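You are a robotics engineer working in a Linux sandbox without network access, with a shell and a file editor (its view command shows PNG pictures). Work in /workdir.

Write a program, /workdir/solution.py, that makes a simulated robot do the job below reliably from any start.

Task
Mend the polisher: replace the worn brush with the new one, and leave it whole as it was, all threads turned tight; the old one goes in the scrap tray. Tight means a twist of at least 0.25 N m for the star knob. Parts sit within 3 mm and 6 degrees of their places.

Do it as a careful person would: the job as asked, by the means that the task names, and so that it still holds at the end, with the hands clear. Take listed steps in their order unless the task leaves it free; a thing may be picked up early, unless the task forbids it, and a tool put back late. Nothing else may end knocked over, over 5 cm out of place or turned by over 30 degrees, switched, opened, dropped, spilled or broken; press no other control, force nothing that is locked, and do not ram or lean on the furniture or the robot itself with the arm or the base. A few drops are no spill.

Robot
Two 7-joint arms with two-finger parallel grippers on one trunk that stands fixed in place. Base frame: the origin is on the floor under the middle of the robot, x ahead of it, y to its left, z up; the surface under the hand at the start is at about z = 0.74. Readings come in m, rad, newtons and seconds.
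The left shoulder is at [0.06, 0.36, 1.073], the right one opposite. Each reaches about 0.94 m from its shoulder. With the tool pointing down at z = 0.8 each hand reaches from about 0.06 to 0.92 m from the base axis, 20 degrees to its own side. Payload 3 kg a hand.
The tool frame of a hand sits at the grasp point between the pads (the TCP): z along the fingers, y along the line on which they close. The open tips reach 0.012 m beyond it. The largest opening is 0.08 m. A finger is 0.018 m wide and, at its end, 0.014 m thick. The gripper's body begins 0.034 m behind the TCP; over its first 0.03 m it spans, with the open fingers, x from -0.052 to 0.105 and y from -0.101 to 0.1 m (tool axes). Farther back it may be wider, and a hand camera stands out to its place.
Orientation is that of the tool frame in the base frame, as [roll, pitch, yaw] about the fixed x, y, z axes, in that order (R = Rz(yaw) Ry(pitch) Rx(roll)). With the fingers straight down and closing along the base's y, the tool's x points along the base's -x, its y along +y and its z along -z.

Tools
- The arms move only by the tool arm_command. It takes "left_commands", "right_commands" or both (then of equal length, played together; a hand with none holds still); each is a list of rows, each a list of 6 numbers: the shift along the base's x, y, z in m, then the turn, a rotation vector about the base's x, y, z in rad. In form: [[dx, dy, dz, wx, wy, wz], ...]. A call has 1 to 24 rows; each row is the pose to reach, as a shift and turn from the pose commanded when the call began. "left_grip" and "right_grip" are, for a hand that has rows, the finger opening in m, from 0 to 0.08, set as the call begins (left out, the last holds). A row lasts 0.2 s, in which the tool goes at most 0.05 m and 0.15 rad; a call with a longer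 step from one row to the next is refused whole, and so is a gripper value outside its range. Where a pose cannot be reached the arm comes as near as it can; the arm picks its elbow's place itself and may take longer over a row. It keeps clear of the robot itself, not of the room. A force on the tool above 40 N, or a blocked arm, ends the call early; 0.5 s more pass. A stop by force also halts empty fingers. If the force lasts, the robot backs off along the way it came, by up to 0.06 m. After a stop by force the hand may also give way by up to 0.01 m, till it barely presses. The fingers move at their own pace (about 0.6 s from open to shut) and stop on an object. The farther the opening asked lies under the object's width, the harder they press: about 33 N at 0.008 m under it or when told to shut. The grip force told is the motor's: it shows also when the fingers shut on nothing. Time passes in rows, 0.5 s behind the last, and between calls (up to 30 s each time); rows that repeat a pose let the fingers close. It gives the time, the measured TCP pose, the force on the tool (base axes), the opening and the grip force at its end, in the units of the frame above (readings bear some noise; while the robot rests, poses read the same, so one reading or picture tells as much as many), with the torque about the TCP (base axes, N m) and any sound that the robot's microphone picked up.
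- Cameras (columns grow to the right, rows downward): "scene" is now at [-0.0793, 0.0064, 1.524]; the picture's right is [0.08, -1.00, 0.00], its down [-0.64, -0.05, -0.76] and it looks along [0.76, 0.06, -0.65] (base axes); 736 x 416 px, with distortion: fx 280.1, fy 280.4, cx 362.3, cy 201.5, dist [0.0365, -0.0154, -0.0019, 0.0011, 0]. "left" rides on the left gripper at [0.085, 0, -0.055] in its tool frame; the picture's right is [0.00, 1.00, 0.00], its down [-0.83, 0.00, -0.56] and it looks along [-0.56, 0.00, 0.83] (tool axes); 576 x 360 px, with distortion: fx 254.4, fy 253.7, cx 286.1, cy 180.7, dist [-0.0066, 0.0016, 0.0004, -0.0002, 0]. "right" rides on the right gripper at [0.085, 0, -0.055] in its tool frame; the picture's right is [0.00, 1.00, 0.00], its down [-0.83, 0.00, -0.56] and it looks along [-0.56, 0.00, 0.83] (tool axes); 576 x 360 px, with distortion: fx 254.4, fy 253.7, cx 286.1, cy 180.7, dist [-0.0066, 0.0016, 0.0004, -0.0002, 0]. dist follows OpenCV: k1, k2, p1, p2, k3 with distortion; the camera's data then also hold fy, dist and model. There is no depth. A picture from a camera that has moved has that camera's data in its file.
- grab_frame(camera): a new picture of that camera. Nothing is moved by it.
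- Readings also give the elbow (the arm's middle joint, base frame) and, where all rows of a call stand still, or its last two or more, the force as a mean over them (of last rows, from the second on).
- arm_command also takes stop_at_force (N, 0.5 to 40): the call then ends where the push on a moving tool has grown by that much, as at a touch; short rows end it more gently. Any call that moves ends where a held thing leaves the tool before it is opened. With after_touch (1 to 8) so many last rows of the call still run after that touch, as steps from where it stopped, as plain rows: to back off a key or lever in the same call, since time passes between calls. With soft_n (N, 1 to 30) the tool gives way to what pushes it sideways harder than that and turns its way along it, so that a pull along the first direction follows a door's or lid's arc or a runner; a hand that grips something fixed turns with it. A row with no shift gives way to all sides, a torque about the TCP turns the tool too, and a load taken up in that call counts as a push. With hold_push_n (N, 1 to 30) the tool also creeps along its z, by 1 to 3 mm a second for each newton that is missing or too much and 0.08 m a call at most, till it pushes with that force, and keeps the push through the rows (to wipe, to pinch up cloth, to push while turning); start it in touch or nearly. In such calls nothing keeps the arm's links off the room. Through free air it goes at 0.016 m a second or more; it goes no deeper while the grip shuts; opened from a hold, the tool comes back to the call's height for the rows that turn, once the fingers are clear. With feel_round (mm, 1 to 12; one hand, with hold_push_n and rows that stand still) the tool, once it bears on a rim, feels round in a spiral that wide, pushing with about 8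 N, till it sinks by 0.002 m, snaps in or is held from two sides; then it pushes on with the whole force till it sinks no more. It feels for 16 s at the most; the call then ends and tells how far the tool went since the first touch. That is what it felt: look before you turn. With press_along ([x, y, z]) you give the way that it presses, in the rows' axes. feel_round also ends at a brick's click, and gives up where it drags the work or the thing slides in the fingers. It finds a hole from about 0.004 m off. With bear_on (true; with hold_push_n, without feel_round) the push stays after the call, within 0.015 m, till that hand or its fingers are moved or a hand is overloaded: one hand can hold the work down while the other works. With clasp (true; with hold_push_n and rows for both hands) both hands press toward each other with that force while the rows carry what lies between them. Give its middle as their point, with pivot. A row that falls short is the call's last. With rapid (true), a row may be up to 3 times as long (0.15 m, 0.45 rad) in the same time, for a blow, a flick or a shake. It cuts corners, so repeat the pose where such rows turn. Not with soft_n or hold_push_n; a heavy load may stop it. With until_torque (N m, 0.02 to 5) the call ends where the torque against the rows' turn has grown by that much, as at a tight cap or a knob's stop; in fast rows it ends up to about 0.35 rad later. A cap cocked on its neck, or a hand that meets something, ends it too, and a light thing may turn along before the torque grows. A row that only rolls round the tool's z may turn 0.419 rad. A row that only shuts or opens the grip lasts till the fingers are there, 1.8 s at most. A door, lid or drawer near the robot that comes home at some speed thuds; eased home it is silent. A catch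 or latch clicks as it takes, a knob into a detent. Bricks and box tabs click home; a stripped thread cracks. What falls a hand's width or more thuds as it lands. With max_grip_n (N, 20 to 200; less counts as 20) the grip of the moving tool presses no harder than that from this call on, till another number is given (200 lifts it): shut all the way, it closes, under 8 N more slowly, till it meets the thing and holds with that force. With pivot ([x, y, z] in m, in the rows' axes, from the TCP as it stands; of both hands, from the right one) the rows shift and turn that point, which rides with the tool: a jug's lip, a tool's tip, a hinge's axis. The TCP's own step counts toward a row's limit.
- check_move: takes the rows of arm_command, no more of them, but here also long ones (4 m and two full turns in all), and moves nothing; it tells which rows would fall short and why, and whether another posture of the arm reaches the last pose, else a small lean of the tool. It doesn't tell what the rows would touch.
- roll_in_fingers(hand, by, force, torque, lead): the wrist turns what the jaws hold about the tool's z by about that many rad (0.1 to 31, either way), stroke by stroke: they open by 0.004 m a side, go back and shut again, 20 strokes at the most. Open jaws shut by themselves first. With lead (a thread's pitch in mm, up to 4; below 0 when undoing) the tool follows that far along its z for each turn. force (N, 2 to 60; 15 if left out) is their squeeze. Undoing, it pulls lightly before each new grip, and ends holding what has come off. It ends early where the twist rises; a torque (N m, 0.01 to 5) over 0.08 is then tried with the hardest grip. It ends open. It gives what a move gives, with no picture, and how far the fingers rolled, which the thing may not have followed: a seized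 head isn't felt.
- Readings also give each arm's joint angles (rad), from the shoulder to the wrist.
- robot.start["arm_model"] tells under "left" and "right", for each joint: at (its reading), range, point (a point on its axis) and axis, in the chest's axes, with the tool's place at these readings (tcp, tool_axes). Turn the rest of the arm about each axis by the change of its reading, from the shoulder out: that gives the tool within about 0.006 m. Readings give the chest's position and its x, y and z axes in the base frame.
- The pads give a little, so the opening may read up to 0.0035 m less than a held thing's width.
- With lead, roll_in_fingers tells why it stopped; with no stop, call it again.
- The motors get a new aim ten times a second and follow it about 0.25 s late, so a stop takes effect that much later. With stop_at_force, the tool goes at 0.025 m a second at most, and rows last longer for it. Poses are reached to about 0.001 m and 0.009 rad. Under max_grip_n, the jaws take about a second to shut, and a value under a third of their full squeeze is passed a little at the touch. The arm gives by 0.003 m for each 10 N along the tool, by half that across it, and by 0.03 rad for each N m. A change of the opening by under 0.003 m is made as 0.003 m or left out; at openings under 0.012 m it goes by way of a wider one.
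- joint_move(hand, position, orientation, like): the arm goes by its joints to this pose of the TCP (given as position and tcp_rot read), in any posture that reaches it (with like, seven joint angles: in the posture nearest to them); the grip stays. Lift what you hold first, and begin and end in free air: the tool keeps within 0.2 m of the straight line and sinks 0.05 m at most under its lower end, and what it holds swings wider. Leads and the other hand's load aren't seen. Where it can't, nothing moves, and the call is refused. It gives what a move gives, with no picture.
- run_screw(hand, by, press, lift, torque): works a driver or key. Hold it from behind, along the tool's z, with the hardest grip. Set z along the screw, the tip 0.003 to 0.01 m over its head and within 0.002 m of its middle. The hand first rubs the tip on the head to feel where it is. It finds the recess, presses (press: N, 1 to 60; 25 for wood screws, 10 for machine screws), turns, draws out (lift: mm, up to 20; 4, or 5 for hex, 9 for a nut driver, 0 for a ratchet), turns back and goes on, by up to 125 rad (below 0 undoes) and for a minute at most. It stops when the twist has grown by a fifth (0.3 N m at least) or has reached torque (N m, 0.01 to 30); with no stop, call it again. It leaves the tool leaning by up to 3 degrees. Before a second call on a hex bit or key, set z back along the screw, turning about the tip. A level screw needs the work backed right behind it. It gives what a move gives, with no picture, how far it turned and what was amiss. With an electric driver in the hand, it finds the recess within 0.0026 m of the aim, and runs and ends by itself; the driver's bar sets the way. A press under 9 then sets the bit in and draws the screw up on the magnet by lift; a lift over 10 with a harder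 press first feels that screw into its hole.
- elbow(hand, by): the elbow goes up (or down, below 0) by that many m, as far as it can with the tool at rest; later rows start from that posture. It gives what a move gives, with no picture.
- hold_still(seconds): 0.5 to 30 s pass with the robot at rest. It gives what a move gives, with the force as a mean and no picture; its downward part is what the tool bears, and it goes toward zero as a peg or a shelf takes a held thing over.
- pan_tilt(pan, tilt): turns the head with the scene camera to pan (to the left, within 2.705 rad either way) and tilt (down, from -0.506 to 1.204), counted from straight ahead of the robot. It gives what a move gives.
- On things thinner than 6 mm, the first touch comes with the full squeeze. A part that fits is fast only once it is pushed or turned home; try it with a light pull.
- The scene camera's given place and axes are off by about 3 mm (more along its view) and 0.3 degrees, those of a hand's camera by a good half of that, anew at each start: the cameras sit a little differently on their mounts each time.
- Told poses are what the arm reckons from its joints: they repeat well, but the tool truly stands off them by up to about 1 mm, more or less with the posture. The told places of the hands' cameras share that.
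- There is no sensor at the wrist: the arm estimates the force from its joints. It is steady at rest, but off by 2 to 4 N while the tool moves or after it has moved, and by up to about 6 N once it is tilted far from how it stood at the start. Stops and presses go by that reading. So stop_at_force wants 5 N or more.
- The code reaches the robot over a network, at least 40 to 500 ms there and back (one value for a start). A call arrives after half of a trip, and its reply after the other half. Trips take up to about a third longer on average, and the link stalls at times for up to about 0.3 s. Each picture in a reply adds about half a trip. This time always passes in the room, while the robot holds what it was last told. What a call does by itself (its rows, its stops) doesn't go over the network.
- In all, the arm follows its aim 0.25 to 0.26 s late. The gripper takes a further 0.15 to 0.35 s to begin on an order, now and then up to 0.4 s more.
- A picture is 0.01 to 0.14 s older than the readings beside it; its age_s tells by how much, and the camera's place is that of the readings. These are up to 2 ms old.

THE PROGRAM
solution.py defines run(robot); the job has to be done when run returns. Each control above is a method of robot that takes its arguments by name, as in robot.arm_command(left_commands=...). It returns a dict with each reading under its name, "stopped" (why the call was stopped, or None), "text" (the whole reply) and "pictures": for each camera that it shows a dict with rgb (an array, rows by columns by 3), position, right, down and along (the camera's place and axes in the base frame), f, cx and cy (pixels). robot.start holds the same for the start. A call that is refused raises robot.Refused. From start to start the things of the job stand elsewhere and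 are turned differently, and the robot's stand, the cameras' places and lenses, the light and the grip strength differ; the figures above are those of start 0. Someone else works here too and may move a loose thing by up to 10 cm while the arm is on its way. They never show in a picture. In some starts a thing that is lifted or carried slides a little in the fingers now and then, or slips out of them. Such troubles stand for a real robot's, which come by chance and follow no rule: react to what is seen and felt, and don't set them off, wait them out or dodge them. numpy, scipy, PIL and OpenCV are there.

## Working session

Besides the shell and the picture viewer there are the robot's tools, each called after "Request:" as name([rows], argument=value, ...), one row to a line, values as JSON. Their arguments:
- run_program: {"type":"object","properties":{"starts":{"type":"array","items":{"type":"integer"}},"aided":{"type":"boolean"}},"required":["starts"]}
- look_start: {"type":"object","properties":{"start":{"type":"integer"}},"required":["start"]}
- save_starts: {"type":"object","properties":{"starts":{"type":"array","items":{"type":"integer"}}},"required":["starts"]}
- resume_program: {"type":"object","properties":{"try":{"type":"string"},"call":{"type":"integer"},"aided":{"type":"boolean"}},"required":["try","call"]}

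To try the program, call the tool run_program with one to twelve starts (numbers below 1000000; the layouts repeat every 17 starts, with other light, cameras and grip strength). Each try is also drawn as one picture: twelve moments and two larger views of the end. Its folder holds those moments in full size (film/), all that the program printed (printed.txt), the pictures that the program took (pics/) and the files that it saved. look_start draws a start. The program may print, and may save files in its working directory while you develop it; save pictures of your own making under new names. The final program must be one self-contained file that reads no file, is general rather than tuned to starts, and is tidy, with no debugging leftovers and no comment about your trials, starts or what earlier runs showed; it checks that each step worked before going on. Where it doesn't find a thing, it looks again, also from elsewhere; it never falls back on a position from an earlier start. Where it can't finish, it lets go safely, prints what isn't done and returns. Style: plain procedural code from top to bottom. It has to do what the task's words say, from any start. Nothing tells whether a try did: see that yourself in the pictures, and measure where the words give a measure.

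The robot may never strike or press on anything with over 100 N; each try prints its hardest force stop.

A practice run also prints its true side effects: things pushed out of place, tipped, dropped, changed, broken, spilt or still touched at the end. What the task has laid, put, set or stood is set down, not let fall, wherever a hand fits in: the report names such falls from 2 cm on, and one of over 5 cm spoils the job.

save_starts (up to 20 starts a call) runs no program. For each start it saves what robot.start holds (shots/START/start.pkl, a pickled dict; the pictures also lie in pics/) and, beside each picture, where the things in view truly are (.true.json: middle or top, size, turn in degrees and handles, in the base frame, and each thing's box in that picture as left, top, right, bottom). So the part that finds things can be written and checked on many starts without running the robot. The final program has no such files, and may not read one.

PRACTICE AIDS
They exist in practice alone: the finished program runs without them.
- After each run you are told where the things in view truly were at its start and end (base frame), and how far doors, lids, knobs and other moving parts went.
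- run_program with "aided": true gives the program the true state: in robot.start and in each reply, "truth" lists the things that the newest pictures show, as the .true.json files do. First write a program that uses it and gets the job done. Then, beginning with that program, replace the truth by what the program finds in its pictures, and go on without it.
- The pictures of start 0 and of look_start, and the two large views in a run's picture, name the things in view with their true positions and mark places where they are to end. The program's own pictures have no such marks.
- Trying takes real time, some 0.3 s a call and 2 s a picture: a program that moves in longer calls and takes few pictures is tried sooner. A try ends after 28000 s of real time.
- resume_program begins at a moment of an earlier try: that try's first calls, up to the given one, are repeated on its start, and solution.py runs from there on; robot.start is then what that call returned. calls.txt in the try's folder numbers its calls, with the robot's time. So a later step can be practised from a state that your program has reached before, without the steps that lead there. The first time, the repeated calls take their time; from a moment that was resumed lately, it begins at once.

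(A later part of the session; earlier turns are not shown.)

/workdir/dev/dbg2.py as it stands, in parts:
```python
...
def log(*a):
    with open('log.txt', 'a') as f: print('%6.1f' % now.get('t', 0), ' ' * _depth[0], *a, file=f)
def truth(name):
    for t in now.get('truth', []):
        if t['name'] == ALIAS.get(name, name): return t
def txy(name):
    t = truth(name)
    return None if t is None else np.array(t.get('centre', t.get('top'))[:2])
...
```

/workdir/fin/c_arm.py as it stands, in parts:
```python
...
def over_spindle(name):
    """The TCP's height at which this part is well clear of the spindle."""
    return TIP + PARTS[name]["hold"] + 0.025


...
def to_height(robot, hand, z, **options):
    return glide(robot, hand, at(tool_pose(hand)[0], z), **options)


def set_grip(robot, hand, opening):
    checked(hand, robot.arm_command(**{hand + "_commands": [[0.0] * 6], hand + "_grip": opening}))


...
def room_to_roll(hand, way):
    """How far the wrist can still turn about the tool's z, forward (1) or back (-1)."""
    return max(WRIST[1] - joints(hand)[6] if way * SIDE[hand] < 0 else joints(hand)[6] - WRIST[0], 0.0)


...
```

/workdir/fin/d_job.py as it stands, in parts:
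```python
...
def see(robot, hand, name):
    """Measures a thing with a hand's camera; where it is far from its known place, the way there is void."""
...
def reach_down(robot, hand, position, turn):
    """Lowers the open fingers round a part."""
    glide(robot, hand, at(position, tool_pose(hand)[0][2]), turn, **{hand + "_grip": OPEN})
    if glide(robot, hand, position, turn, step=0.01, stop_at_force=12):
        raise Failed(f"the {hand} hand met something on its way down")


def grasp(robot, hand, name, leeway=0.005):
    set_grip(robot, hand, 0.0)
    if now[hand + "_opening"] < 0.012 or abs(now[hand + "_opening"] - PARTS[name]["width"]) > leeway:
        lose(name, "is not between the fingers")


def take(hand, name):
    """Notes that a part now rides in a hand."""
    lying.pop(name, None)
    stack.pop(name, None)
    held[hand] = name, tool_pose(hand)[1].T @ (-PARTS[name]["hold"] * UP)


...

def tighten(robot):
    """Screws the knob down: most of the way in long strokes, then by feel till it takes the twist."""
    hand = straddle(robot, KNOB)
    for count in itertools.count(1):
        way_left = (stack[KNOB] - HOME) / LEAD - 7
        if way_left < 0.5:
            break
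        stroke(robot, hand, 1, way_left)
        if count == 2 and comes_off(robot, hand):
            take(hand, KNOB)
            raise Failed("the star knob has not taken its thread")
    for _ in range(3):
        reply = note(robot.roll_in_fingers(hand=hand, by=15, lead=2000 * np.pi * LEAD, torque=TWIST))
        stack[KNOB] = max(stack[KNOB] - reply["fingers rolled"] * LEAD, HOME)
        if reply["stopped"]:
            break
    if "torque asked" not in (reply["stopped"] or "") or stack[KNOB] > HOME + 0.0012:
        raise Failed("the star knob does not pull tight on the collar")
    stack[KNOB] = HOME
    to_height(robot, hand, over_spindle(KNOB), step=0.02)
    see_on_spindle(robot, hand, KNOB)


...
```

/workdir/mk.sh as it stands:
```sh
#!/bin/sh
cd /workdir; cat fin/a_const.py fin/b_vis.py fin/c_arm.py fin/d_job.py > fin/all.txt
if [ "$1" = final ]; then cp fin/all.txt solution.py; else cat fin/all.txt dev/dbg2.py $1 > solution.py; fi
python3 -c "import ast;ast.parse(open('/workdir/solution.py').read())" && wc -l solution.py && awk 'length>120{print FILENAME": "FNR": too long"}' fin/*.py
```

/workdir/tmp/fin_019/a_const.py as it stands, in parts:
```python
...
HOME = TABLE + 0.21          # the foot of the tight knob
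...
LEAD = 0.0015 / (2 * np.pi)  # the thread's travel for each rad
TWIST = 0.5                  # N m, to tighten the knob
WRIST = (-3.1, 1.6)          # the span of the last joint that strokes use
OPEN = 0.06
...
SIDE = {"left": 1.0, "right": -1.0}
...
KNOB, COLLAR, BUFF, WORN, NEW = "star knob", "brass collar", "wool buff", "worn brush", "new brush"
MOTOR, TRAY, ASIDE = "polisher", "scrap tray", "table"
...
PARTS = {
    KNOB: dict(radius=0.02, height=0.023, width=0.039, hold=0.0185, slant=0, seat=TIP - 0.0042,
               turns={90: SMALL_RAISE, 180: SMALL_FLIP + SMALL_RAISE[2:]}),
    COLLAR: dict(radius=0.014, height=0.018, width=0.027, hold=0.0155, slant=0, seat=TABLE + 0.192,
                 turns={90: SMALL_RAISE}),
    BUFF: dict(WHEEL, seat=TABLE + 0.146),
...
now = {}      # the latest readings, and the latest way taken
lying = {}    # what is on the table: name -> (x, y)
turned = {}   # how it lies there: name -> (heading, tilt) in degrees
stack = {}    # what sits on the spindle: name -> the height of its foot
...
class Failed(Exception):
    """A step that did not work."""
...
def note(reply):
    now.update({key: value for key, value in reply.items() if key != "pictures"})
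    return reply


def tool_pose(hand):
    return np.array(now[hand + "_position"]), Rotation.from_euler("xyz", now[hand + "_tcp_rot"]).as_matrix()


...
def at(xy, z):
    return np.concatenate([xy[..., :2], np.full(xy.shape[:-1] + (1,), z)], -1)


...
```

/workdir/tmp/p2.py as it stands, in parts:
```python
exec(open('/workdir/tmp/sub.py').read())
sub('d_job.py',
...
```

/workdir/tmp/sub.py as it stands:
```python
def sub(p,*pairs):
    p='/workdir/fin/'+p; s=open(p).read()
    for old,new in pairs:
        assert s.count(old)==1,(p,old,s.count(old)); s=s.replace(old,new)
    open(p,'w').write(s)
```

Request:
resume_program(try="runs/027_start420", call=273, aided=true)

```text
start 420: the program ran to its end; ended at 573 s after 34 calls; force stops 0; side effects: shine knob is still touched; picture: runs/033_start420/film.png
truly, at the start (base frame, m): upright shoe polisher middle [0.691, 0.164, 0.851], turned -95.0 degrees; new brush middle [0.695, -0.012, 0.763], turned 9.0 degrees; wool buff middle [0.691, 0.164, 0.909], turned -95.0 degrees; brass collar middle [0.691, 0.164, 0.941], turned -95.0 degrees; star knob middle [0.691, 0.164, 0.961], turned -95.0 degrees; worn brush middle [0.691, 0.164, 0.863], turned -95.0 degrees; shine scrap top [0.73, -0.248, 0.744], turned -120.0 degrees; scrap tray middle [0.73, -0.248, 0.755], turned -120.0 degrees
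truly, at the end (base frame, m): upright shoe polisher middle [0.691, 0.164, 0.851], turned -96.0 degrees; new brush middle [0.69, 0.163, 0.863], turned 39.0 degrees; wool buff middle [0.69, 0.164, 0.909], turned -98.0 degrees; brass collar middle [0.691, 0.163, 0.941], turned -108.0 degrees; star knob middle [0.691, 0.164, 0.961], turned 9.0 degrees; worn brush middle [0.73, -0.252, 0.767], turned -154.0 degrees; shine scrap top [0.73, -0.248, 0.744], turned -120.0 degrees; leaflet middle [0.95, 0.334, 0.873], turned -95.0 degrees
```

Request:
resume_program(try="runs/027_start316", call=276, aided=true)

```text
start 316: the program ran to its end; ended at 528 s after 34 calls; force stops 0; side effects: shine knob is still touched; picture: runs/034_start316/film.png
truly, at the start (base frame, m): upright shoe polisher middle [0.676, -0.038, 0.851], turned -99.0 degrees; new brush middle [0.785, 0.144, 0.763], turned -72.0 degrees; wool buff middle [0.676, -0.038, 0.909], turned -99.0 degrees; brass collar middle [0.676, -0.038, 0.941], turned -99.0 degrees; star knob middle [0.676, -0.038, 0.961], turned -99.0 degrees; worn brush middle [0.676, -0.038, 0.863], turned -99.0 degrees; shine scrap top [0.792, -0.36, 0.744], turned -85.0 degrees
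truly, at the end (base frame, m): upright shoe polisher middle [0.676, -0.038, 0.851], turned -99.0 degrees; new brush middle [0.676, -0.038, 0.863], turned -87.0 degrees; wool buff middle [0.676, -0.039, 0.909], turned -100.0 degrees; brass collar middle [0.676, -0.038, 0.941], turned -101.0 degrees; star knob middle [0.676, -0.038, 0.961], turned -2.0 degrees; worn brush middle [0.795, -0.359, 0.767], turned -129.0 degrees; shine scrap top [0.792, -0.36, 0.744], turned -85.0 degrees; scrap tray middle [0.792, -0.36, 0.755], turned -85.0 degrees; leaflet middle [1.055, 0.098, 0.873], turned -90.0 degrees
```

```bash
cd /workdir; cat runs/033*/log.txt runs/034*/log.txt
```

```text
   0.0  rolled 7.854 the twist at the wrist rose to the torque asked for
 549.9  twist 0.0 0.10,0.03/0/0 -0.00,-0.07/0/0 0.13,-0.07/0/0 0.23,0.02/0/0 0.07,-0.12/0/0 0.20,0.10/0/0 0.10,0.07/0/0 0.00,0.03/0/0
 553.4  grasped [0.6908, 0.164, 0.9678] F [-0.3, -0.7, 1.6] op 0.0389
 572.8  twist 40.5 0.50,0.49/3/0 0.63,0.28/6/0 0.77,0.56/9/0 0.57,0.41/9/0 0.53,0.58/9/0 0.37,0.40/9/0 0.33,0.17/9/0 0.30,0.13/9/0 0.77,0.74/10/0 0.87,0.80/13/0 0.93,0.96/16/0 1.13,0.94/18/0 1.17,1.18/21/0 0.90,0.98/21/1 0.80,0.82/21/1 0.53,0.67/21/1 0.60,0.45/22/1 0.40,0.27/22/1 0.30,0.30/22/1 0.20,0.34/22/1
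   0.0  rolled 8.796 the twist at the wrist rose to the torque asked for
 509.6  twist 0.0 0.10,0.02/0/0 0.10,0.07/0/0 0.00,0.08/0/0 0.17,-0.01/0/0 -0.03,0.07/0/0 0.13,0.08/0/0 -0.03,0.06/0/0 0.20,-0.02/0/0
 513.0  grasped [0.6758, -0.0382, 0.9685] F [0.3, -0.8, -0.3] op 0.0393
 528.3  twist 30.8 0.23,0.52/3/0 0.43,0.50/4/0 0.33,0.51/4/0 0.23,0.38/4/0 0.27,0.25/5/0 0.07,0.12/5/0 0.50,0.41/6/0 0.63,0.55/8/0 0.77,0.72/11/0 0.73,0.88/14/0 0.87,1.11/17/0 0.77,0.78/17/0 0.50,0.68/17/0 0.43,0.43/17/0 0.43,0.42/17/0 0.27,0.40/17/0 0.13,0.27/17/0 0.03,0.16/17/0 0.37,0.46/17/0 0.73,0.77/17/0
```

```bash
cd /workdir; cat > tmp/p3.py <<'E'
exec(open('/workdir/tmp/sub.py').read())
sub('a_const.py',('''WRIST = (''','''GIVE = 0.03                  # rad by which the wrist yields to each N m
WRIST = ('''))
sub('d_job.py',
('''def tighten(robot):
    """Screws the knob down: most of the way in long strokes, then by feel till it takes the twist."""
''','''def pull_tight(robot, hand):
    """Turns the snug knob on in small steps, and tells whether it has taken the twist.

    The twist is read from the wrist's give and its torque; the first steps, with open fingers, give the zero.
    A polisher that begins to turn along on the table has had all the twist that it can take."""
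    set_grip(robot, hand, OPEN)
    roll(robot, hand, min(room_to_roll(hand, 1) - 1.8, 0.0))
    see(robot, hand, MOTOR)
    start, heading, felt, twist = tool_pose(hand)[1], turned[MOTOR][0], [], 0.0
    for step in range(1, 31):
        roll(robot, hand, 0.06)
        lag = 0.06 * step + Rotation.from_matrix(tool_pose(hand)[1] @ start.T).as_rotvec()[2]
        felt.append((2 * lag / GIVE + now[hand + "_moment"][2]) / 3)
        if step == 6:
            grasp(robot, hand, KNOB)
        if step > 7:
            twist = max(twist, np.mean(felt[-2:]) - np.mean(felt[1:6]))
        if step > 7 and step % 3 == 0:
            see(robot, hand, MOTOR)
        if twist > TWIST or 9 < (heading - turned[MOTOR][0]) % 90 < 45:
            return True
    return twist > 0.85 * TWIST


def tighten(robot):
    """Screws the knob down: most of the way in long strokes, then by feel till it is snug, then tight."""
'''),
('''        reply = note(robot.roll_in_fingers(hand=hand, by=15, lead=2000 * np.pi * LEAD, torque=TWIST))
        stack[KNOB] = max(stack[KNOB] - reply["fingers rolled"] * LEAD, HOME)
        if reply["stopped"]:
            break
    if "torque asked" not in (reply["stopped"] or "") or stack[KNOB] > HOME + 0.0012:
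        raise Failed("the star knob does not pull tight on the collar")
    stack[KNOB] = HOME
''','''        reply = note(robot.roll_in_fingers(hand=hand, by=12, lead=2000 * np.pi * LEAD, torque=0.8 * TWIST))
        stack[KNOB] = max(stack[KNOB] - reply["fingers rolled"] * LEAD, HOME)
        if pull_tight(robot, hand):
            break
    else:
        raise Failed("the star knob does not pull tight")
    if stack[KNOB] > HOME + 0.0012:
        raise Failed("the star knob binds above the collar")
    stack[KNOB] = HOME
    set_grip(robot, hand, OPEN)
'''))
E
python3 tmp/p3.py; cat >> dev/dbg2.py <<'E'

_roll = roll; _pull = pull_tight; _pl = []
def roll(robot, hand, angle, *a, **k):
    _roll(robot, hand, angle, *a, **k)
    if angle == 0.06: _pl.append((now[hand + '_tcp_rot'][2], now[hand + '_moment'][2], *((truth(KNOB)['yaw'], truth(MOTOR)['yaw']) if truth(KNOB) and truth(MOTOR) else (0, 0))))
def pull_tight(robot, hand):
    _pl.clear(); r = _pull(robot, hand); A = np.array(_pl)
    lag = (np.unwrap(A[:, 0]) + 0.06 * np.arange(len(A))) / GIVE; lag -= lag[1:6].mean(); mz = A[:, 1] - A[1:6, 1].mean()
    rel = A[:, 2] - A[:, 3]; rel = (rel[0] - rel + 180) % 360 - 180
    log('pulltext', r, 'grip', now[hand + '_grasp_force'], ' '.join('%.0f,%.0f/%.0f' % v for v in zip(100 * lag, 100 * mz, rel)), 'P %.0f' % (A[0, 3] - A[-1, 3]))
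    return r
E
cat > dev/res.py <<'E'

def run(robot):
    note(robot.start); hand = max(SIDE, key=lambda h: tool_pose(h)[0][0])
    note(robot.grab_frame(camera=hand))
    lying[MOTOR], turned[MOTOR] = txy(MOTOR), (0, 0)
    stack.update({name: PARTS[name]["seat"] for name in (NEW, BUFF, COLLAR)}, **{KNOB: HOME})
    pull_tight(robot, hand); pull_tight(robot, hand)
    set_grip(robot, hand, OPEN)
E
./mk.sh dev/res.py
```

```text
1130 solution.py
```

Request:
resume_program(try="runs/027_start420", call=273, aided=true)

```text
start 420: the program ran to its end; ended at 577 s after 34 calls; force stops 0; side effects: none; picture: runs/035_start420/film.png
truly, at the start (base frame, m): upright shoe polisher middle [0.691, 0.164, 0.851], turned -95.0 degrees; new brush middle [0.695, -0.012, 0.763], turned 9.0 degrees; wool buff middle [0.691, 0.164, 0.909], turned -95.0 degrees; brass collar middle [0.691, 0.164, 0.941], turned -95.0 degrees; star knob middle [0.691, 0.164, 0.961], turned -95.0 degrees; worn brush middle [0.691, 0.164, 0.863], turned -95.0 degrees; shine scrap top [0.73, -0.248, 0.744], turned -120.0 degrees; scrap tray middle [0.73, -0.248, 0.755], turned -120.0 degrees
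truly, at the end (base frame, m): upright shoe polisher middle [0.691, 0.164, 0.851], turned -102.0 degrees; new brush middle [0.691, 0.164, 0.863], turned 33.0 degrees; wool buff middle [0.691, 0.164, 0.909], turned -104.0 degrees; brass collar middle [0.691, 0.164, 0.941], turned -114.0 degrees; star knob middle [0.691, 0.164, 0.961], turned 9.0 degrees; worn brush middle [0.73, -0.252, 0.767], turned -154.0 degrees; shine scrap top [0.73, -0.248, 0.744], turned -120.0 degrees; leaflet middle [0.95, 0.334, 0.873], turned -95.0 degrees
```

Request:
resume_program(try="runs/027_start316", call=276, aided=true)

```text
start 316: the program ran to its end; ended at 528 s after 35 calls; force stops 0; side effects: none; picture: runs/036_start316/film.png
truly, at the start (base frame, m): upright shoe polisher middle [0.676, -0.038, 0.851], turned -99.0 degrees; new brush middle [0.785, 0.144, 0.763], turned -72.0 degrees; wool buff middle [0.676, -0.038, 0.909], turned -99.0 degrees; brass collar middle [0.676, -0.038, 0.941], turned -99.0 degrees; star knob middle [0.676, -0.038, 0.961], turned -99.0 degrees; worn brush middle [0.676, -0.038, 0.863], turned -99.0 degrees; shine scrap top [0.792, -0.36, 0.744], turned -85.0 degrees
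truly, at the end (base frame, m): upright shoe polisher middle [0.675, -0.038, 0.851], turned -100.0 degrees; new brush middle [0.676, -0.038, 0.863], turned -88.0 degrees; wool buff middle [0.676, -0.038, 0.909], turned -100.0 degrees; brass collar middle [0.676, -0.038, 0.941], turned -101.0 degrees; star knob middle [0.675, -0.038, 0.961], turned 2.0 degrees; worn brush middle [0.795, -0.359, 0.767], turned -129.0 degrees; shine scrap top [0.792, -0.36, 0.744], turned -85.0 degrees; scrap tray middle [0.792, -0.36, 0.755], turned -85.0 degrees; leaflet middle [1.055, 0.098, 0.873], turned -90.0 degrees
```

```bash
cd /workdir; grep -h "pulltext\|Error\|!!" runs/035*/log.txt runs/036*/log.txt
```

```text
 561.1  pulltext True grip 40.8 4,-3/0 1,-6/0 11,-9/0 -6,4/0 -9,1/0 4,10/0 41,12/0 21,4/0 27,32/2 47,40/3 31,29/7 11,4/9 54,5/11 71,51/12 P 4
 575.0  pulltext True grip 41.3 -1,4/0 -11,5/0 2,-8/0 -8,-7/0 2,5/0 15,4/0 59,50/1 65,75/3 P 2
 515.0  pulltext True grip 28.5 -15,3/0 5,-0/0 -19,3/0 11,1/0 -5,-1/0 8,-1/0 21,39/0 1,20/0 18,50/0 38,43/2 48,38/5 61,61/8 P 1
 527.2  pulltext True grip 28.2 -16,-13/0 1,3/0 -9,0/0 -3,-7/0 4,4/0 7,0/0 1,8/0 17,27/0 67,62/1 74,73/4 P 0
```

```bash
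cd /workdir; cat > dev/meas.py <<'E'


_tighten = tighten
def tighten(robot):
    _tighten(robot)
    hand = min(SIDE, key=lambda h: np.linalg.norm(tool_pose(h)[0][:2] - lying[MOTOR]))
    reach_down(robot, hand, at(lying[MOTOR], HOME + PARTS[KNOB]["hold"]), tool_pose(hand)[1])
    pull_tight(robot, hand)
    set_grip(robot, hand, OPEN)
    to_height(robot, hand, over_spindle(KNOB), step=0.02)
E
./mk.sh dev/meas.py
```

```text
1132 solution.py
```

Request:
run_program(starts=[308,312,313,315,305,309,419,307], aided=true)

```text
start 308: the program ran to its end; ended at 712 s after 339 calls; force stops 0; side effects: none; picture: runs/037_start308/film.png
truly, at the start (base frame, m): upright shoe polisher middle [0.595, -0.016, 0.851], turned -121.0 degrees; new brush middle [0.636, 0.226, 0.763], turned -179.0 degrees; wool buff middle [0.595, -0.016, 0.909], turned -121.0 degrees; brass collar middle [0.595, -0.016, 0.941], turned -121.0 degrees; star knob middle [0.595, -0.016, 0.961], turned -121.0 degrees; worn brush middle [0.595, -0.016, 0.863], turned -121.0 degrees; shine scrap top [0.83, -0.186, 0.744], turned -110.0 degrees
truly, at the end (base frame, m): upright shoe polisher middle [0.59, -0.012, 0.851], turned -133.0 degrees; new brush middle [0.59, -0.012, 0.863], turned 153.0 degrees; wool buff middle [0.59, -0.011, 0.909], turned -135.0 degrees; brass collar middle [0.59, -0.011, 0.941], turned -129.0 degrees; star knob middle [0.59, -0.012, 0.961], turned 25.0 degrees; worn brush middle [0.833, -0.186, 0.767], turned -136.0 degrees; shine scrap top [0.83, -0.186, 0.744], turned -110.0 degrees; scrap tray middle [0.83, -0.186, 0.755], turned -110.0 degrees
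Trouble: the right hand met something on its way down.
Trouble: the star knob lies elsewhere than expected.
Trouble: the star knob is not where it was.
Done: the new brush is on, the knob is tight and the worn brush lies in the scrap tray.
Trouble: there is no clear way for the left hand.
Trouble: there is no clear way for the left hand.
Trouble: there is no clear way for the left hand.
Not done (gave up after 3 tries): taking the hands clear.

start 312: the program ran to its end; ended at 618 s after 305 calls; force stops 0; side effects: none; picture: runs/037_start312/film.png
truly, at the start (base frame, m): upright shoe polisher middle [0.791, 0.119, 0.851], turned -145.0 degrees; new brush middle [0.824, 0.294, 0.763], turned -3.0 degrees; wool buff middle [0.791, 0.119, 0.909], turned -145.0 degrees; brass collar middle [0.791, 0.119, 0.941], turned -145.0 degrees; star knob middle [0.791, 0.119, 0.961], turned -145.0 degrees; worn brush middle [0.791, 0.119, 0.863], turned -145.0 degrees; shine scrap top [0.932, -0.19, 0.744], turned -111.0 degrees
truly, at the end (base frame, m): upright shoe polisher middle [0.791, 0.119, 0.851], turned -145.0 degrees; new brush middle [0.792, 0.119, 0.863], turned -18.0 degrees; wool buff middle [0.792, 0.119, 0.909], turned -146.0 degrees; brass collar middle [0.792, 0.119, 0.941], turned -160.0 degrees; star knob middle [0.791, 0.119, 0.961], turned -41.0 degrees; worn brush middle [0.922, -0.191, 0.767], turned -175.0 degrees; shine scrap top [0.932, -0.19, 0.744], turned -111.0 degrees
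Done: the new brush is on, the knob is tight and the worn brush lies in the scrap tray.

start 313: the program ran to its end; ended at 589 s after 331 calls; force stops 0; side effects: none; picture: runs/037_start313/film.png
truly, at the start (base frame, m): upright shoe polisher middle [0.765, 0.002, 0.851], turned -86.0 degrees; new brush middle [0.749, 0.206, 0.763], turned -179.0 degrees; wool buff middle [0.765, 0.002, 0.909], turned -86.0 degrees; brass collar middle [0.765, 0.002, 0.941], turned -86.0 degrees; star knob middle [0.765, 0.002, 0.961], turned -86.0 degrees; worn brush middle [0.765, 0.002, 0.863], turned -86.0 degrees; shine scrap top [0.715, -0.229, 0.744], turned -105.0 degrees; scrap tray middle [0.715, -0.229, 0.755], turned -105.0 degrees
truly, at the end (base frame, m): upright shoe polisher middle [0.755, -0.003, 0.851], turned -97.0 degrees; new brush middle [0.755, -0.003, 0.863], turned 141.0 degrees; wool buff middle [0.755, -0.003, 0.909], turned -172.0 degrees; brass collar middle [0.755, -0.003, 0.941], turned -112.0 degrees; star knob middle [0.755, -0.003, 0.961], turned 40.0 degrees; worn brush middle [0.713, -0.225, 0.767], turned -87.0 degrees; shine scrap top [0.715, -0.229, 0.744], turned -105.0 degrees
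Trouble: the right hand fell short.
Done: the new brush is on, the knob is tight and the worn brush lies in the scrap tray.

start 315: the program ran to its end; ended at 575 s after 307 calls; force stops 0; side effects: none; picture: runs/037_start315/film.png
truly, at the start (base frame, m): upright shoe polisher middle [0.679, -0.032, 0.851], turned -60.0 degrees; new brush middle [0.691, 0.215, 0.763], turned -15.0 degrees; wool buff middle [0.679, -0.032, 0.909], turned -60.0 degrees; brass collar middle [0.679, -0.032, 0.941], turned -60.0 degrees; star knob middle [0.679, -0.032, 0.961], turned -60.0 degrees; worn brush middle [0.679, -0.032, 0.863], turned -60.0 degrees; shine scrap top [0.905, -0.204, 0.744], turned -70.0 degrees
truly, at the end (base frame, m): upright shoe polisher middle [0.679, -0.032, 0.851], turned -61.0 degrees; new brush middle [0.679, -0.031, 0.863], turned -45.0 degrees; wool buff middle [0.679, -0.031, 0.909], turned -62.0 degrees; brass collar middle [0.679, -0.031, 0.941], turned -44.0 degrees; star knob middle [0.679, -0.032, 0.961], turned 53.0 degrees; worn brush middle [0.905, -0.204, 0.767], turned -74.0 degrees; shine scrap top [0.905, -0.204, 0.744], turned -70.0 degrees
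Done: the new brush is on, the knob is tight and the worn brush lies in the scrap tray.

start 305: the program ran to its end; ended at 552 s after 312 calls; force stops 0; side effects: none; picture: runs/037_start305/film.png
truly, at the start (base frame, m): upright shoe polisher middle [0.717, -0.187, 0.851], turned -61.0 degrees; new brush middle [0.79, 0.0, 0.763], turned 78.0 degrees; wool buff middle [0.717, -0.187, 0.909], turned -61.0 degrees; brass collar middle [0.717, -0.187, 0.941], turned -61.0 degrees; star knob middle [0.717, -0.187, 0.961], turned -61.0 degrees; worn brush middle [0.717, -0.187, 0.863], turned -61.0 degrees; shine scrap top [0.646, -0.381, 0.744], turned -85.0 degrees; scrap tray middle [0.646, -0.381, 0.755], turned -85.0 degrees
truly, at the end (base frame, m): upright shoe polisher middle [0.717, -0.188, 0.851], turned -62.0 degrees; new brush middle [0.717, -0.187, 0.863], turned 63.0 degrees; wool buff middle [0.717, -0.187, 0.909], turned -63.0 degrees; brass collar middle [0.717, -0.187, 0.941], turned -76.0 degrees; star knob middle [0.717, -0.188, 0.961], turned 50.0 degrees; worn brush middle [0.647, -0.38, 0.767], turned -78.0 degrees; shine scrap top [0.646, -0.381, 0.744], turned -85.0 degrees
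Done: the new brush is on, the knob is tight and the worn brush lies in the scrap tray.

start 309: the program ran to its end; ended at 587 s after 313 calls; force stops 0; side effects: none; picture: runs/037_start309/film.png
truly, at the start (base frame, m): upright shoe polisher middle [0.718, 0.093, 0.851], turned -71.0 degrees; new brush middle [0.679, 0.287, 0.763], turned 32.0 degrees; wool buff middle [0.718, 0.093, 0.909], turned -71.0 degrees; brass collar middle [0.718, 0.093, 0.941], turned -71.0 degrees; star knob middle [0.718, 0.093, 0.961], turned -71.0 degrees; worn brush middle [0.718, 0.093, 0.863], turned -71.0 degrees; shine scrap top [0.892, -0.228, 0.744], turned -53.0 degrees
truly, at the end (base frame, m): upright shoe polisher middle [0.718, 0.093, 0.851], turned -71.0 degrees; new brush middle [0.718, 0.093, 0.863], turned 17.0 degrees; wool buff middle [0.718, 0.093, 0.909], turned -135.0 degrees; brass collar middle [0.718, 0.093, 0.941], turned -67.0 degrees; star knob middle [0.718, 0.093, 0.961], turned 34.0 degrees; worn brush middle [0.895, -0.225, 0.767], turned -101.0 degrees; shine scrap top [0.892, -0.228, 0.744], turned -53.0 degrees
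Trouble: the star knob is not where it was.
Done: the new brush is on, the knob is tight and the worn brush lies in the scrap tray.

start 419: the program ran to its end; ended at 582 s after 325 calls; force stops 0; side effects: none; picture: runs/037_start419/film.png
truly, at the start (base frame, m): upright shoe polisher middle [0.62, 0.013, 0.851], turned -135.0 degrees; new brush middle [0.65, 0.222, 0.763], turned -34.0 degrees; wool buff middle [0.62, 0.013, 0.909], turned -135.0 degrees; brass collar middle [0.62, 0.013, 0.941], turned -135.0 degrees; star knob middle [0.62, 0.013, 0.961], turned -135.0 degrees; worn brush middle [0.62, 0.013, 0.863], turned -135.0 degrees; shine scrap top [0.756, -0.218, 0.744], turned -114.0 degrees
truly, at the end (base frame, m): upright shoe polisher middle [0.622, 0.012, 0.851], turned -137.0 degrees; new brush middle [0.622, 0.012, 0.863], turned -52.0 degrees; wool buff middle [0.622, 0.012, 0.909], turned 178.0 degrees; brass collar middle [0.622, 0.012, 0.941], turned -138.0 degrees; star knob middle [0.622, 0.012, 0.961], turned -43.0 degrees; worn brush middle [0.757, -0.218, 0.767], turned -165.0 degrees; shine scrap top [0.756, -0.218, 0.744], turned -114.0 degrees
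Done: the new brush is on, the knob is tight and the worn brush lies in the scrap tray.

start 307: the program ran to its end; ended at 615 s after 335 calls; force stops 0; side effects: none; picture: runs/037_start307/film.png
truly, at the start (base frame, m): upright shoe polisher middle [0.669, -0.052, 0.851], turned -92.0 degrees; new brush middle [0.701, 0.145, 0.763], turned -148.0 degrees; wool buff middle [0.669, -0.052, 0.909], turned -92.0 degrees; brass collar middle [0.669, -0.052, 0.941], turned -92.0 degrees; star knob middle [0.669, -0.052, 0.961], turned -92.0 degrees; worn brush middle [0.669, -0.052, 0.863], turned -92.0 degrees; shine scrap top [0.721, -0.311, 0.744], turned -67.0 degrees
truly, at the end (base frame, m): upright shoe polisher middle [0.669, -0.052, 0.851], turned -92.0 degrees; new brush middle [0.668, -0.052, 0.863], turned -161.0 degrees; wool buff middle [0.669, -0.052, 0.909], turned -95.0 degrees; brass collar middle [0.669, -0.052, 0.941], turned -105.0 degrees; star knob middle [0.669, -0.052, 0.961], turned 12.0 degrees; worn brush middle [0.723, -0.314, 0.767], turned -122.0 degrees; shine scrap top [0.721, -0.311, 0.744], turned -67.0 degrees
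Trouble: the new brush slipped from the fingers.
Trouble: the star knob lies elsewhere than expected.
Done: the new brush is on, the knob is tight and the worn brush lies in the scrap tray.
```

```bash
cd /workdir; ./mk.sh final; for d in runs/037*; do echo $d; grep -h "pulltext\|Error\|rolled" $d/log.txt | awk '{$1=""};1' | cut -c1-330; done
```

```text
1052 solution.py
runs/037_start305
 rolled 8.273 the twist at the wrist rose to the torque asked for
 pulltext True grip 40.8 8,-0/0 18,7/0 -5,1/0 -2,1/0 -12,-8/0 1,-0/0 31,18/0 28,59/0 71,73/3 P 0
 pulltext True grip 41.0 10,-11/0 -0,4/0 -3,8/0 -0,3/0 -0,-7/0 3,-7/0 40,27/0 17,5/0 73,47/1 87,60/3 P 0
runs/037_start307
 rolled 7.47 the twist at the wrist rose to the torque asked for
 pulltext True grip 37.9 11,-3/0 -2,-2/0 11,1/0 1,-1/0 -9,3/0 -2,-3/0 45,41/0 35,14/0 25,14/0 8,-3/0 75,70/0 84,77/3 P 0
 pulltext True grip 41.7 -1,-5/0 -1,-3/0 -8,1/0 15,7/0 2,-2/0 -8,-1/0 75,57/0 62,50/0 P 0
runs/037_start308
 rolled 9.774 None
 pulltext True grip 37.1 8,1/0 1,-1/0 8,-3/0 -2,-3/0 1,4/0 -9,4/0 41,60/0 35,56/0 21,44/1 28,24/0 8,29/0 -5,23/1 65,42/0 85,66/3 P 7
 pulltext True grip 41.3 -4,-6/0 -7,2/0 -4,-4/0 3,5/0 3,2/0 6,-3/0 83,90/3 93,97/5 P 0
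runs/037_start309
 rolled 7.365 the twist at the wrist rose to the torque asked for
 pulltext True grip 33.1 -13,-2/0 13,1/0 -3,5/0 -0,8/0 -10,-13/0 0,-0/0 53,38/2 60,45/5 P 0
 pulltext True grip 33.2 11,-3/0 -9,-4/0 11,-2/0 -9,-10/0 5,12/0 1,4/0 65,84/1 75,72/4 P 0
runs/037_start312
 rolled 7.522 the twist at the wrist rose to the torque asked for
 pulltext True grip 35.9 8,6/0 1,-4/0 -2,8/0 8,-4/0 1,1/0 -9,1/0 65,61/2 51,52/2 P 0
 pulltext True grip 36.1 7,3/0 3,-6/0 -7,0/0 -10,1/0 -0,-4/0 13,7/0 77,72/1 47,58/2 P 0
runs/037_start313
 rolled 7.871 the twist at the wrist rose to the torque asked for
 pulltext True grip 28.5 -13,4/0 0,-5/0 3,-8/0 -7,3/0 7,7/0 -3,2/0 47,36/0 37,37/0 23,33/0 7,17/0 60,62/0 80,86/3 P 0
 pulltext True grip 29.2 -8,7/0 -11,15/0 2,12/0 5,-9/0 -5,-3/0 9,-13/0 45,36/0 32,8/0 35,-7/0 42,24/0 15,19/1 15,13/1 19,43/1 32,41/1 42,46/1 42,46/0 52,55/1 12,40/1 P 9
runs/037_start315
 rolled 7.505 the twist at the wrist rose to the torque asked for
 pulltext True grip 30.2 -7,-8/0 -3,-3/0 10,-2/0 0,3/0 -17,3/0 10,1/0 57,33/0 77,61/2 P 0
 pulltext True grip 31.1 -3,-1/0 -3,-7/0 4,-4/0 -13,3/0 14,0/0 -3,6/0 24,20/1 21,17/1 57,61/1 94,73/3 P 0
runs/037_start419
 rolled 7.348 the twist at the wrist rose to the torque asked for
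 pulltext True grip 41.9 5,-7/0 -11,-5/0 19,3/0 -1,2/0 2,-3/0 -8,1/0 52,35/2 55,49/5 69,32/7 P 1
 pulltext True grip 41.7 -1,-5/0 -11,-4/0 13,-5/0 -7,-1/0 -11,3/0 16,9/0 83,81/1 66,80/1 P 0
```

```bash
cd /workdir; grep -v " look \|pulltext" runs/037_start308/log.txt | grep -B4 -A1 '!!' | cut -c1-150; echo; grep -v " look \|pulltext" runs/037_start313/log.txt | grep -B5 -A3 '!!' | cut -c1-150; echo;  grep -v "pulltext" runs/037_start309/log.txt | grep -B5 -A6 '!!' | cut -c1-130
```

```text
 445.1     star knob at [0.5387, -0.2228] [0.0, 0.0] err [-0.3, -0.8] true tilt 0
 447.2     star knob at [0.5393, -0.2216] [0.0, 0.0] err [0.3, 0.4] true tilt 0
 447.2    two views: star knob at [0.5387, -0.2228] [0.0, 0.0] err [-0.3, -0.8] true tilt 0
 452.8    guard 12 touch [0.539, -0.223, 0.7739] F [3.1, 1.1, -0.1] op 0.0601 aim [0.5387, -0.2228, 0.7585]
 452.8    !! pick Failed('the right hand met something on its way down')
 452.8  let_go []
--
 464.1   pick ['star knob']
 469.9     went right 120 [0.5, 0.0, -0.4, 2.3, 0.0, 0.8, 1.2]
 469.9      outline star knob [0.722, -0.688] [127.0, 90.0] 0.12
 469.9      outline star knob [0.378, -0.706] [0.0, 0.0] 0.53
 469.9      !! see Failed('the star knob lies elsewhere than expected')
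 469.9  let_go []
--
 480.7     went right 60 [-1.1, -0.0, 0.1, 2.4, 0.0, 0.8, 1.1]
 480.7      outline star knob [0.41, -0.706] [0.0, 0.0] 0.31
 480.7      outline star knob [0.308, -0.709] [0.0, 0.0] 0.29
 480.7      outline star knob [0.223, -0.599] [0.0, 0.0] 0.35
 480.7      !! see Failed('the star knob is not where it was')
 480.7  let_go []
--
 697.6   polisher at [0.5897, -0.0115] [44.0, 0.0] err [-0.3, 0.5] true tilt 0
 706.9   grasped [0.5895, -0.0117, 0.9685] F [1.1, 1.4, -0.8] op 0.0383
 712.1  withdraw []
 712.1   let_go []
 712.1    !! swing Failed('there is no clear way for the left hand')
 712.1  let_go []
 712.1  withdraw []
 712.1   let_go []
 712.1    !! swing Failed('there is no clear way for the left hand')
 712.1  let_go []
 712.1  withdraw []
 712.1   let_go []
 712.1    !! swing Failed('there is no clear way for the left hand')

  18.9  mount [-2.7, -2.6, 1.7] polisher at [0.7657, 0.0011] [95.0, 0.0] err [0.7, -0.9] true tilt 0
  18.9  calibrate ['right']
  26.4   went right 210 [0.4, 1.1, 0.1, 0.6, -0.1, 1.5, -0.0]
  26.4   polisher at [0.7634, 0.0034] [94.0, 0.0] err [-1.6, 1.4] true tilt 0
  26.4     text: right hand out of reach, approached as far as the arm can: row 1 (row 1: the arm is stretched; short by 0.011 m and 0.0 rad)
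  27.6    !! glide Failed('the right hand fell short')
  27.6  let_go []
  27.6  calibrate ['right']
  31.8   went right 330 [0.4, 1.0, 0.1, 0.6, -0.1, 1.5, -2.1]

 383.7     went left 165 [0.4, 0.6, 0.4, 1.5, -0.3, 1.1, 0.5]
 383.7      look 048_left_pick-inspect-see
 383.7     star knob at [0.5569, -0.0628] [0.0, 0.0] err [-1.1, 0.2] true tilt 0
 386.0      look 049_left_pick-inspect-see
 386.0      outline star knob [0.911, -0.063] [0.0, 0.0] 0.0
 386.0      !! see Failed('the star knob is not where it was')
 386.0  let_go []
 395.9   guard 25 free [0.6143, -0.0786, 1.0305] F [0.0, 0.5, -1.2] op 0.08 aim [0.6143, -0.0785, 1.031]
 395.9  locate ['star knob']
 395.9   search ['star knob']
 398.7    look 050_scene_locate-search
 398.7    outline star knob [0.594, -0.051] [265.0, 90.0] 0.0
```

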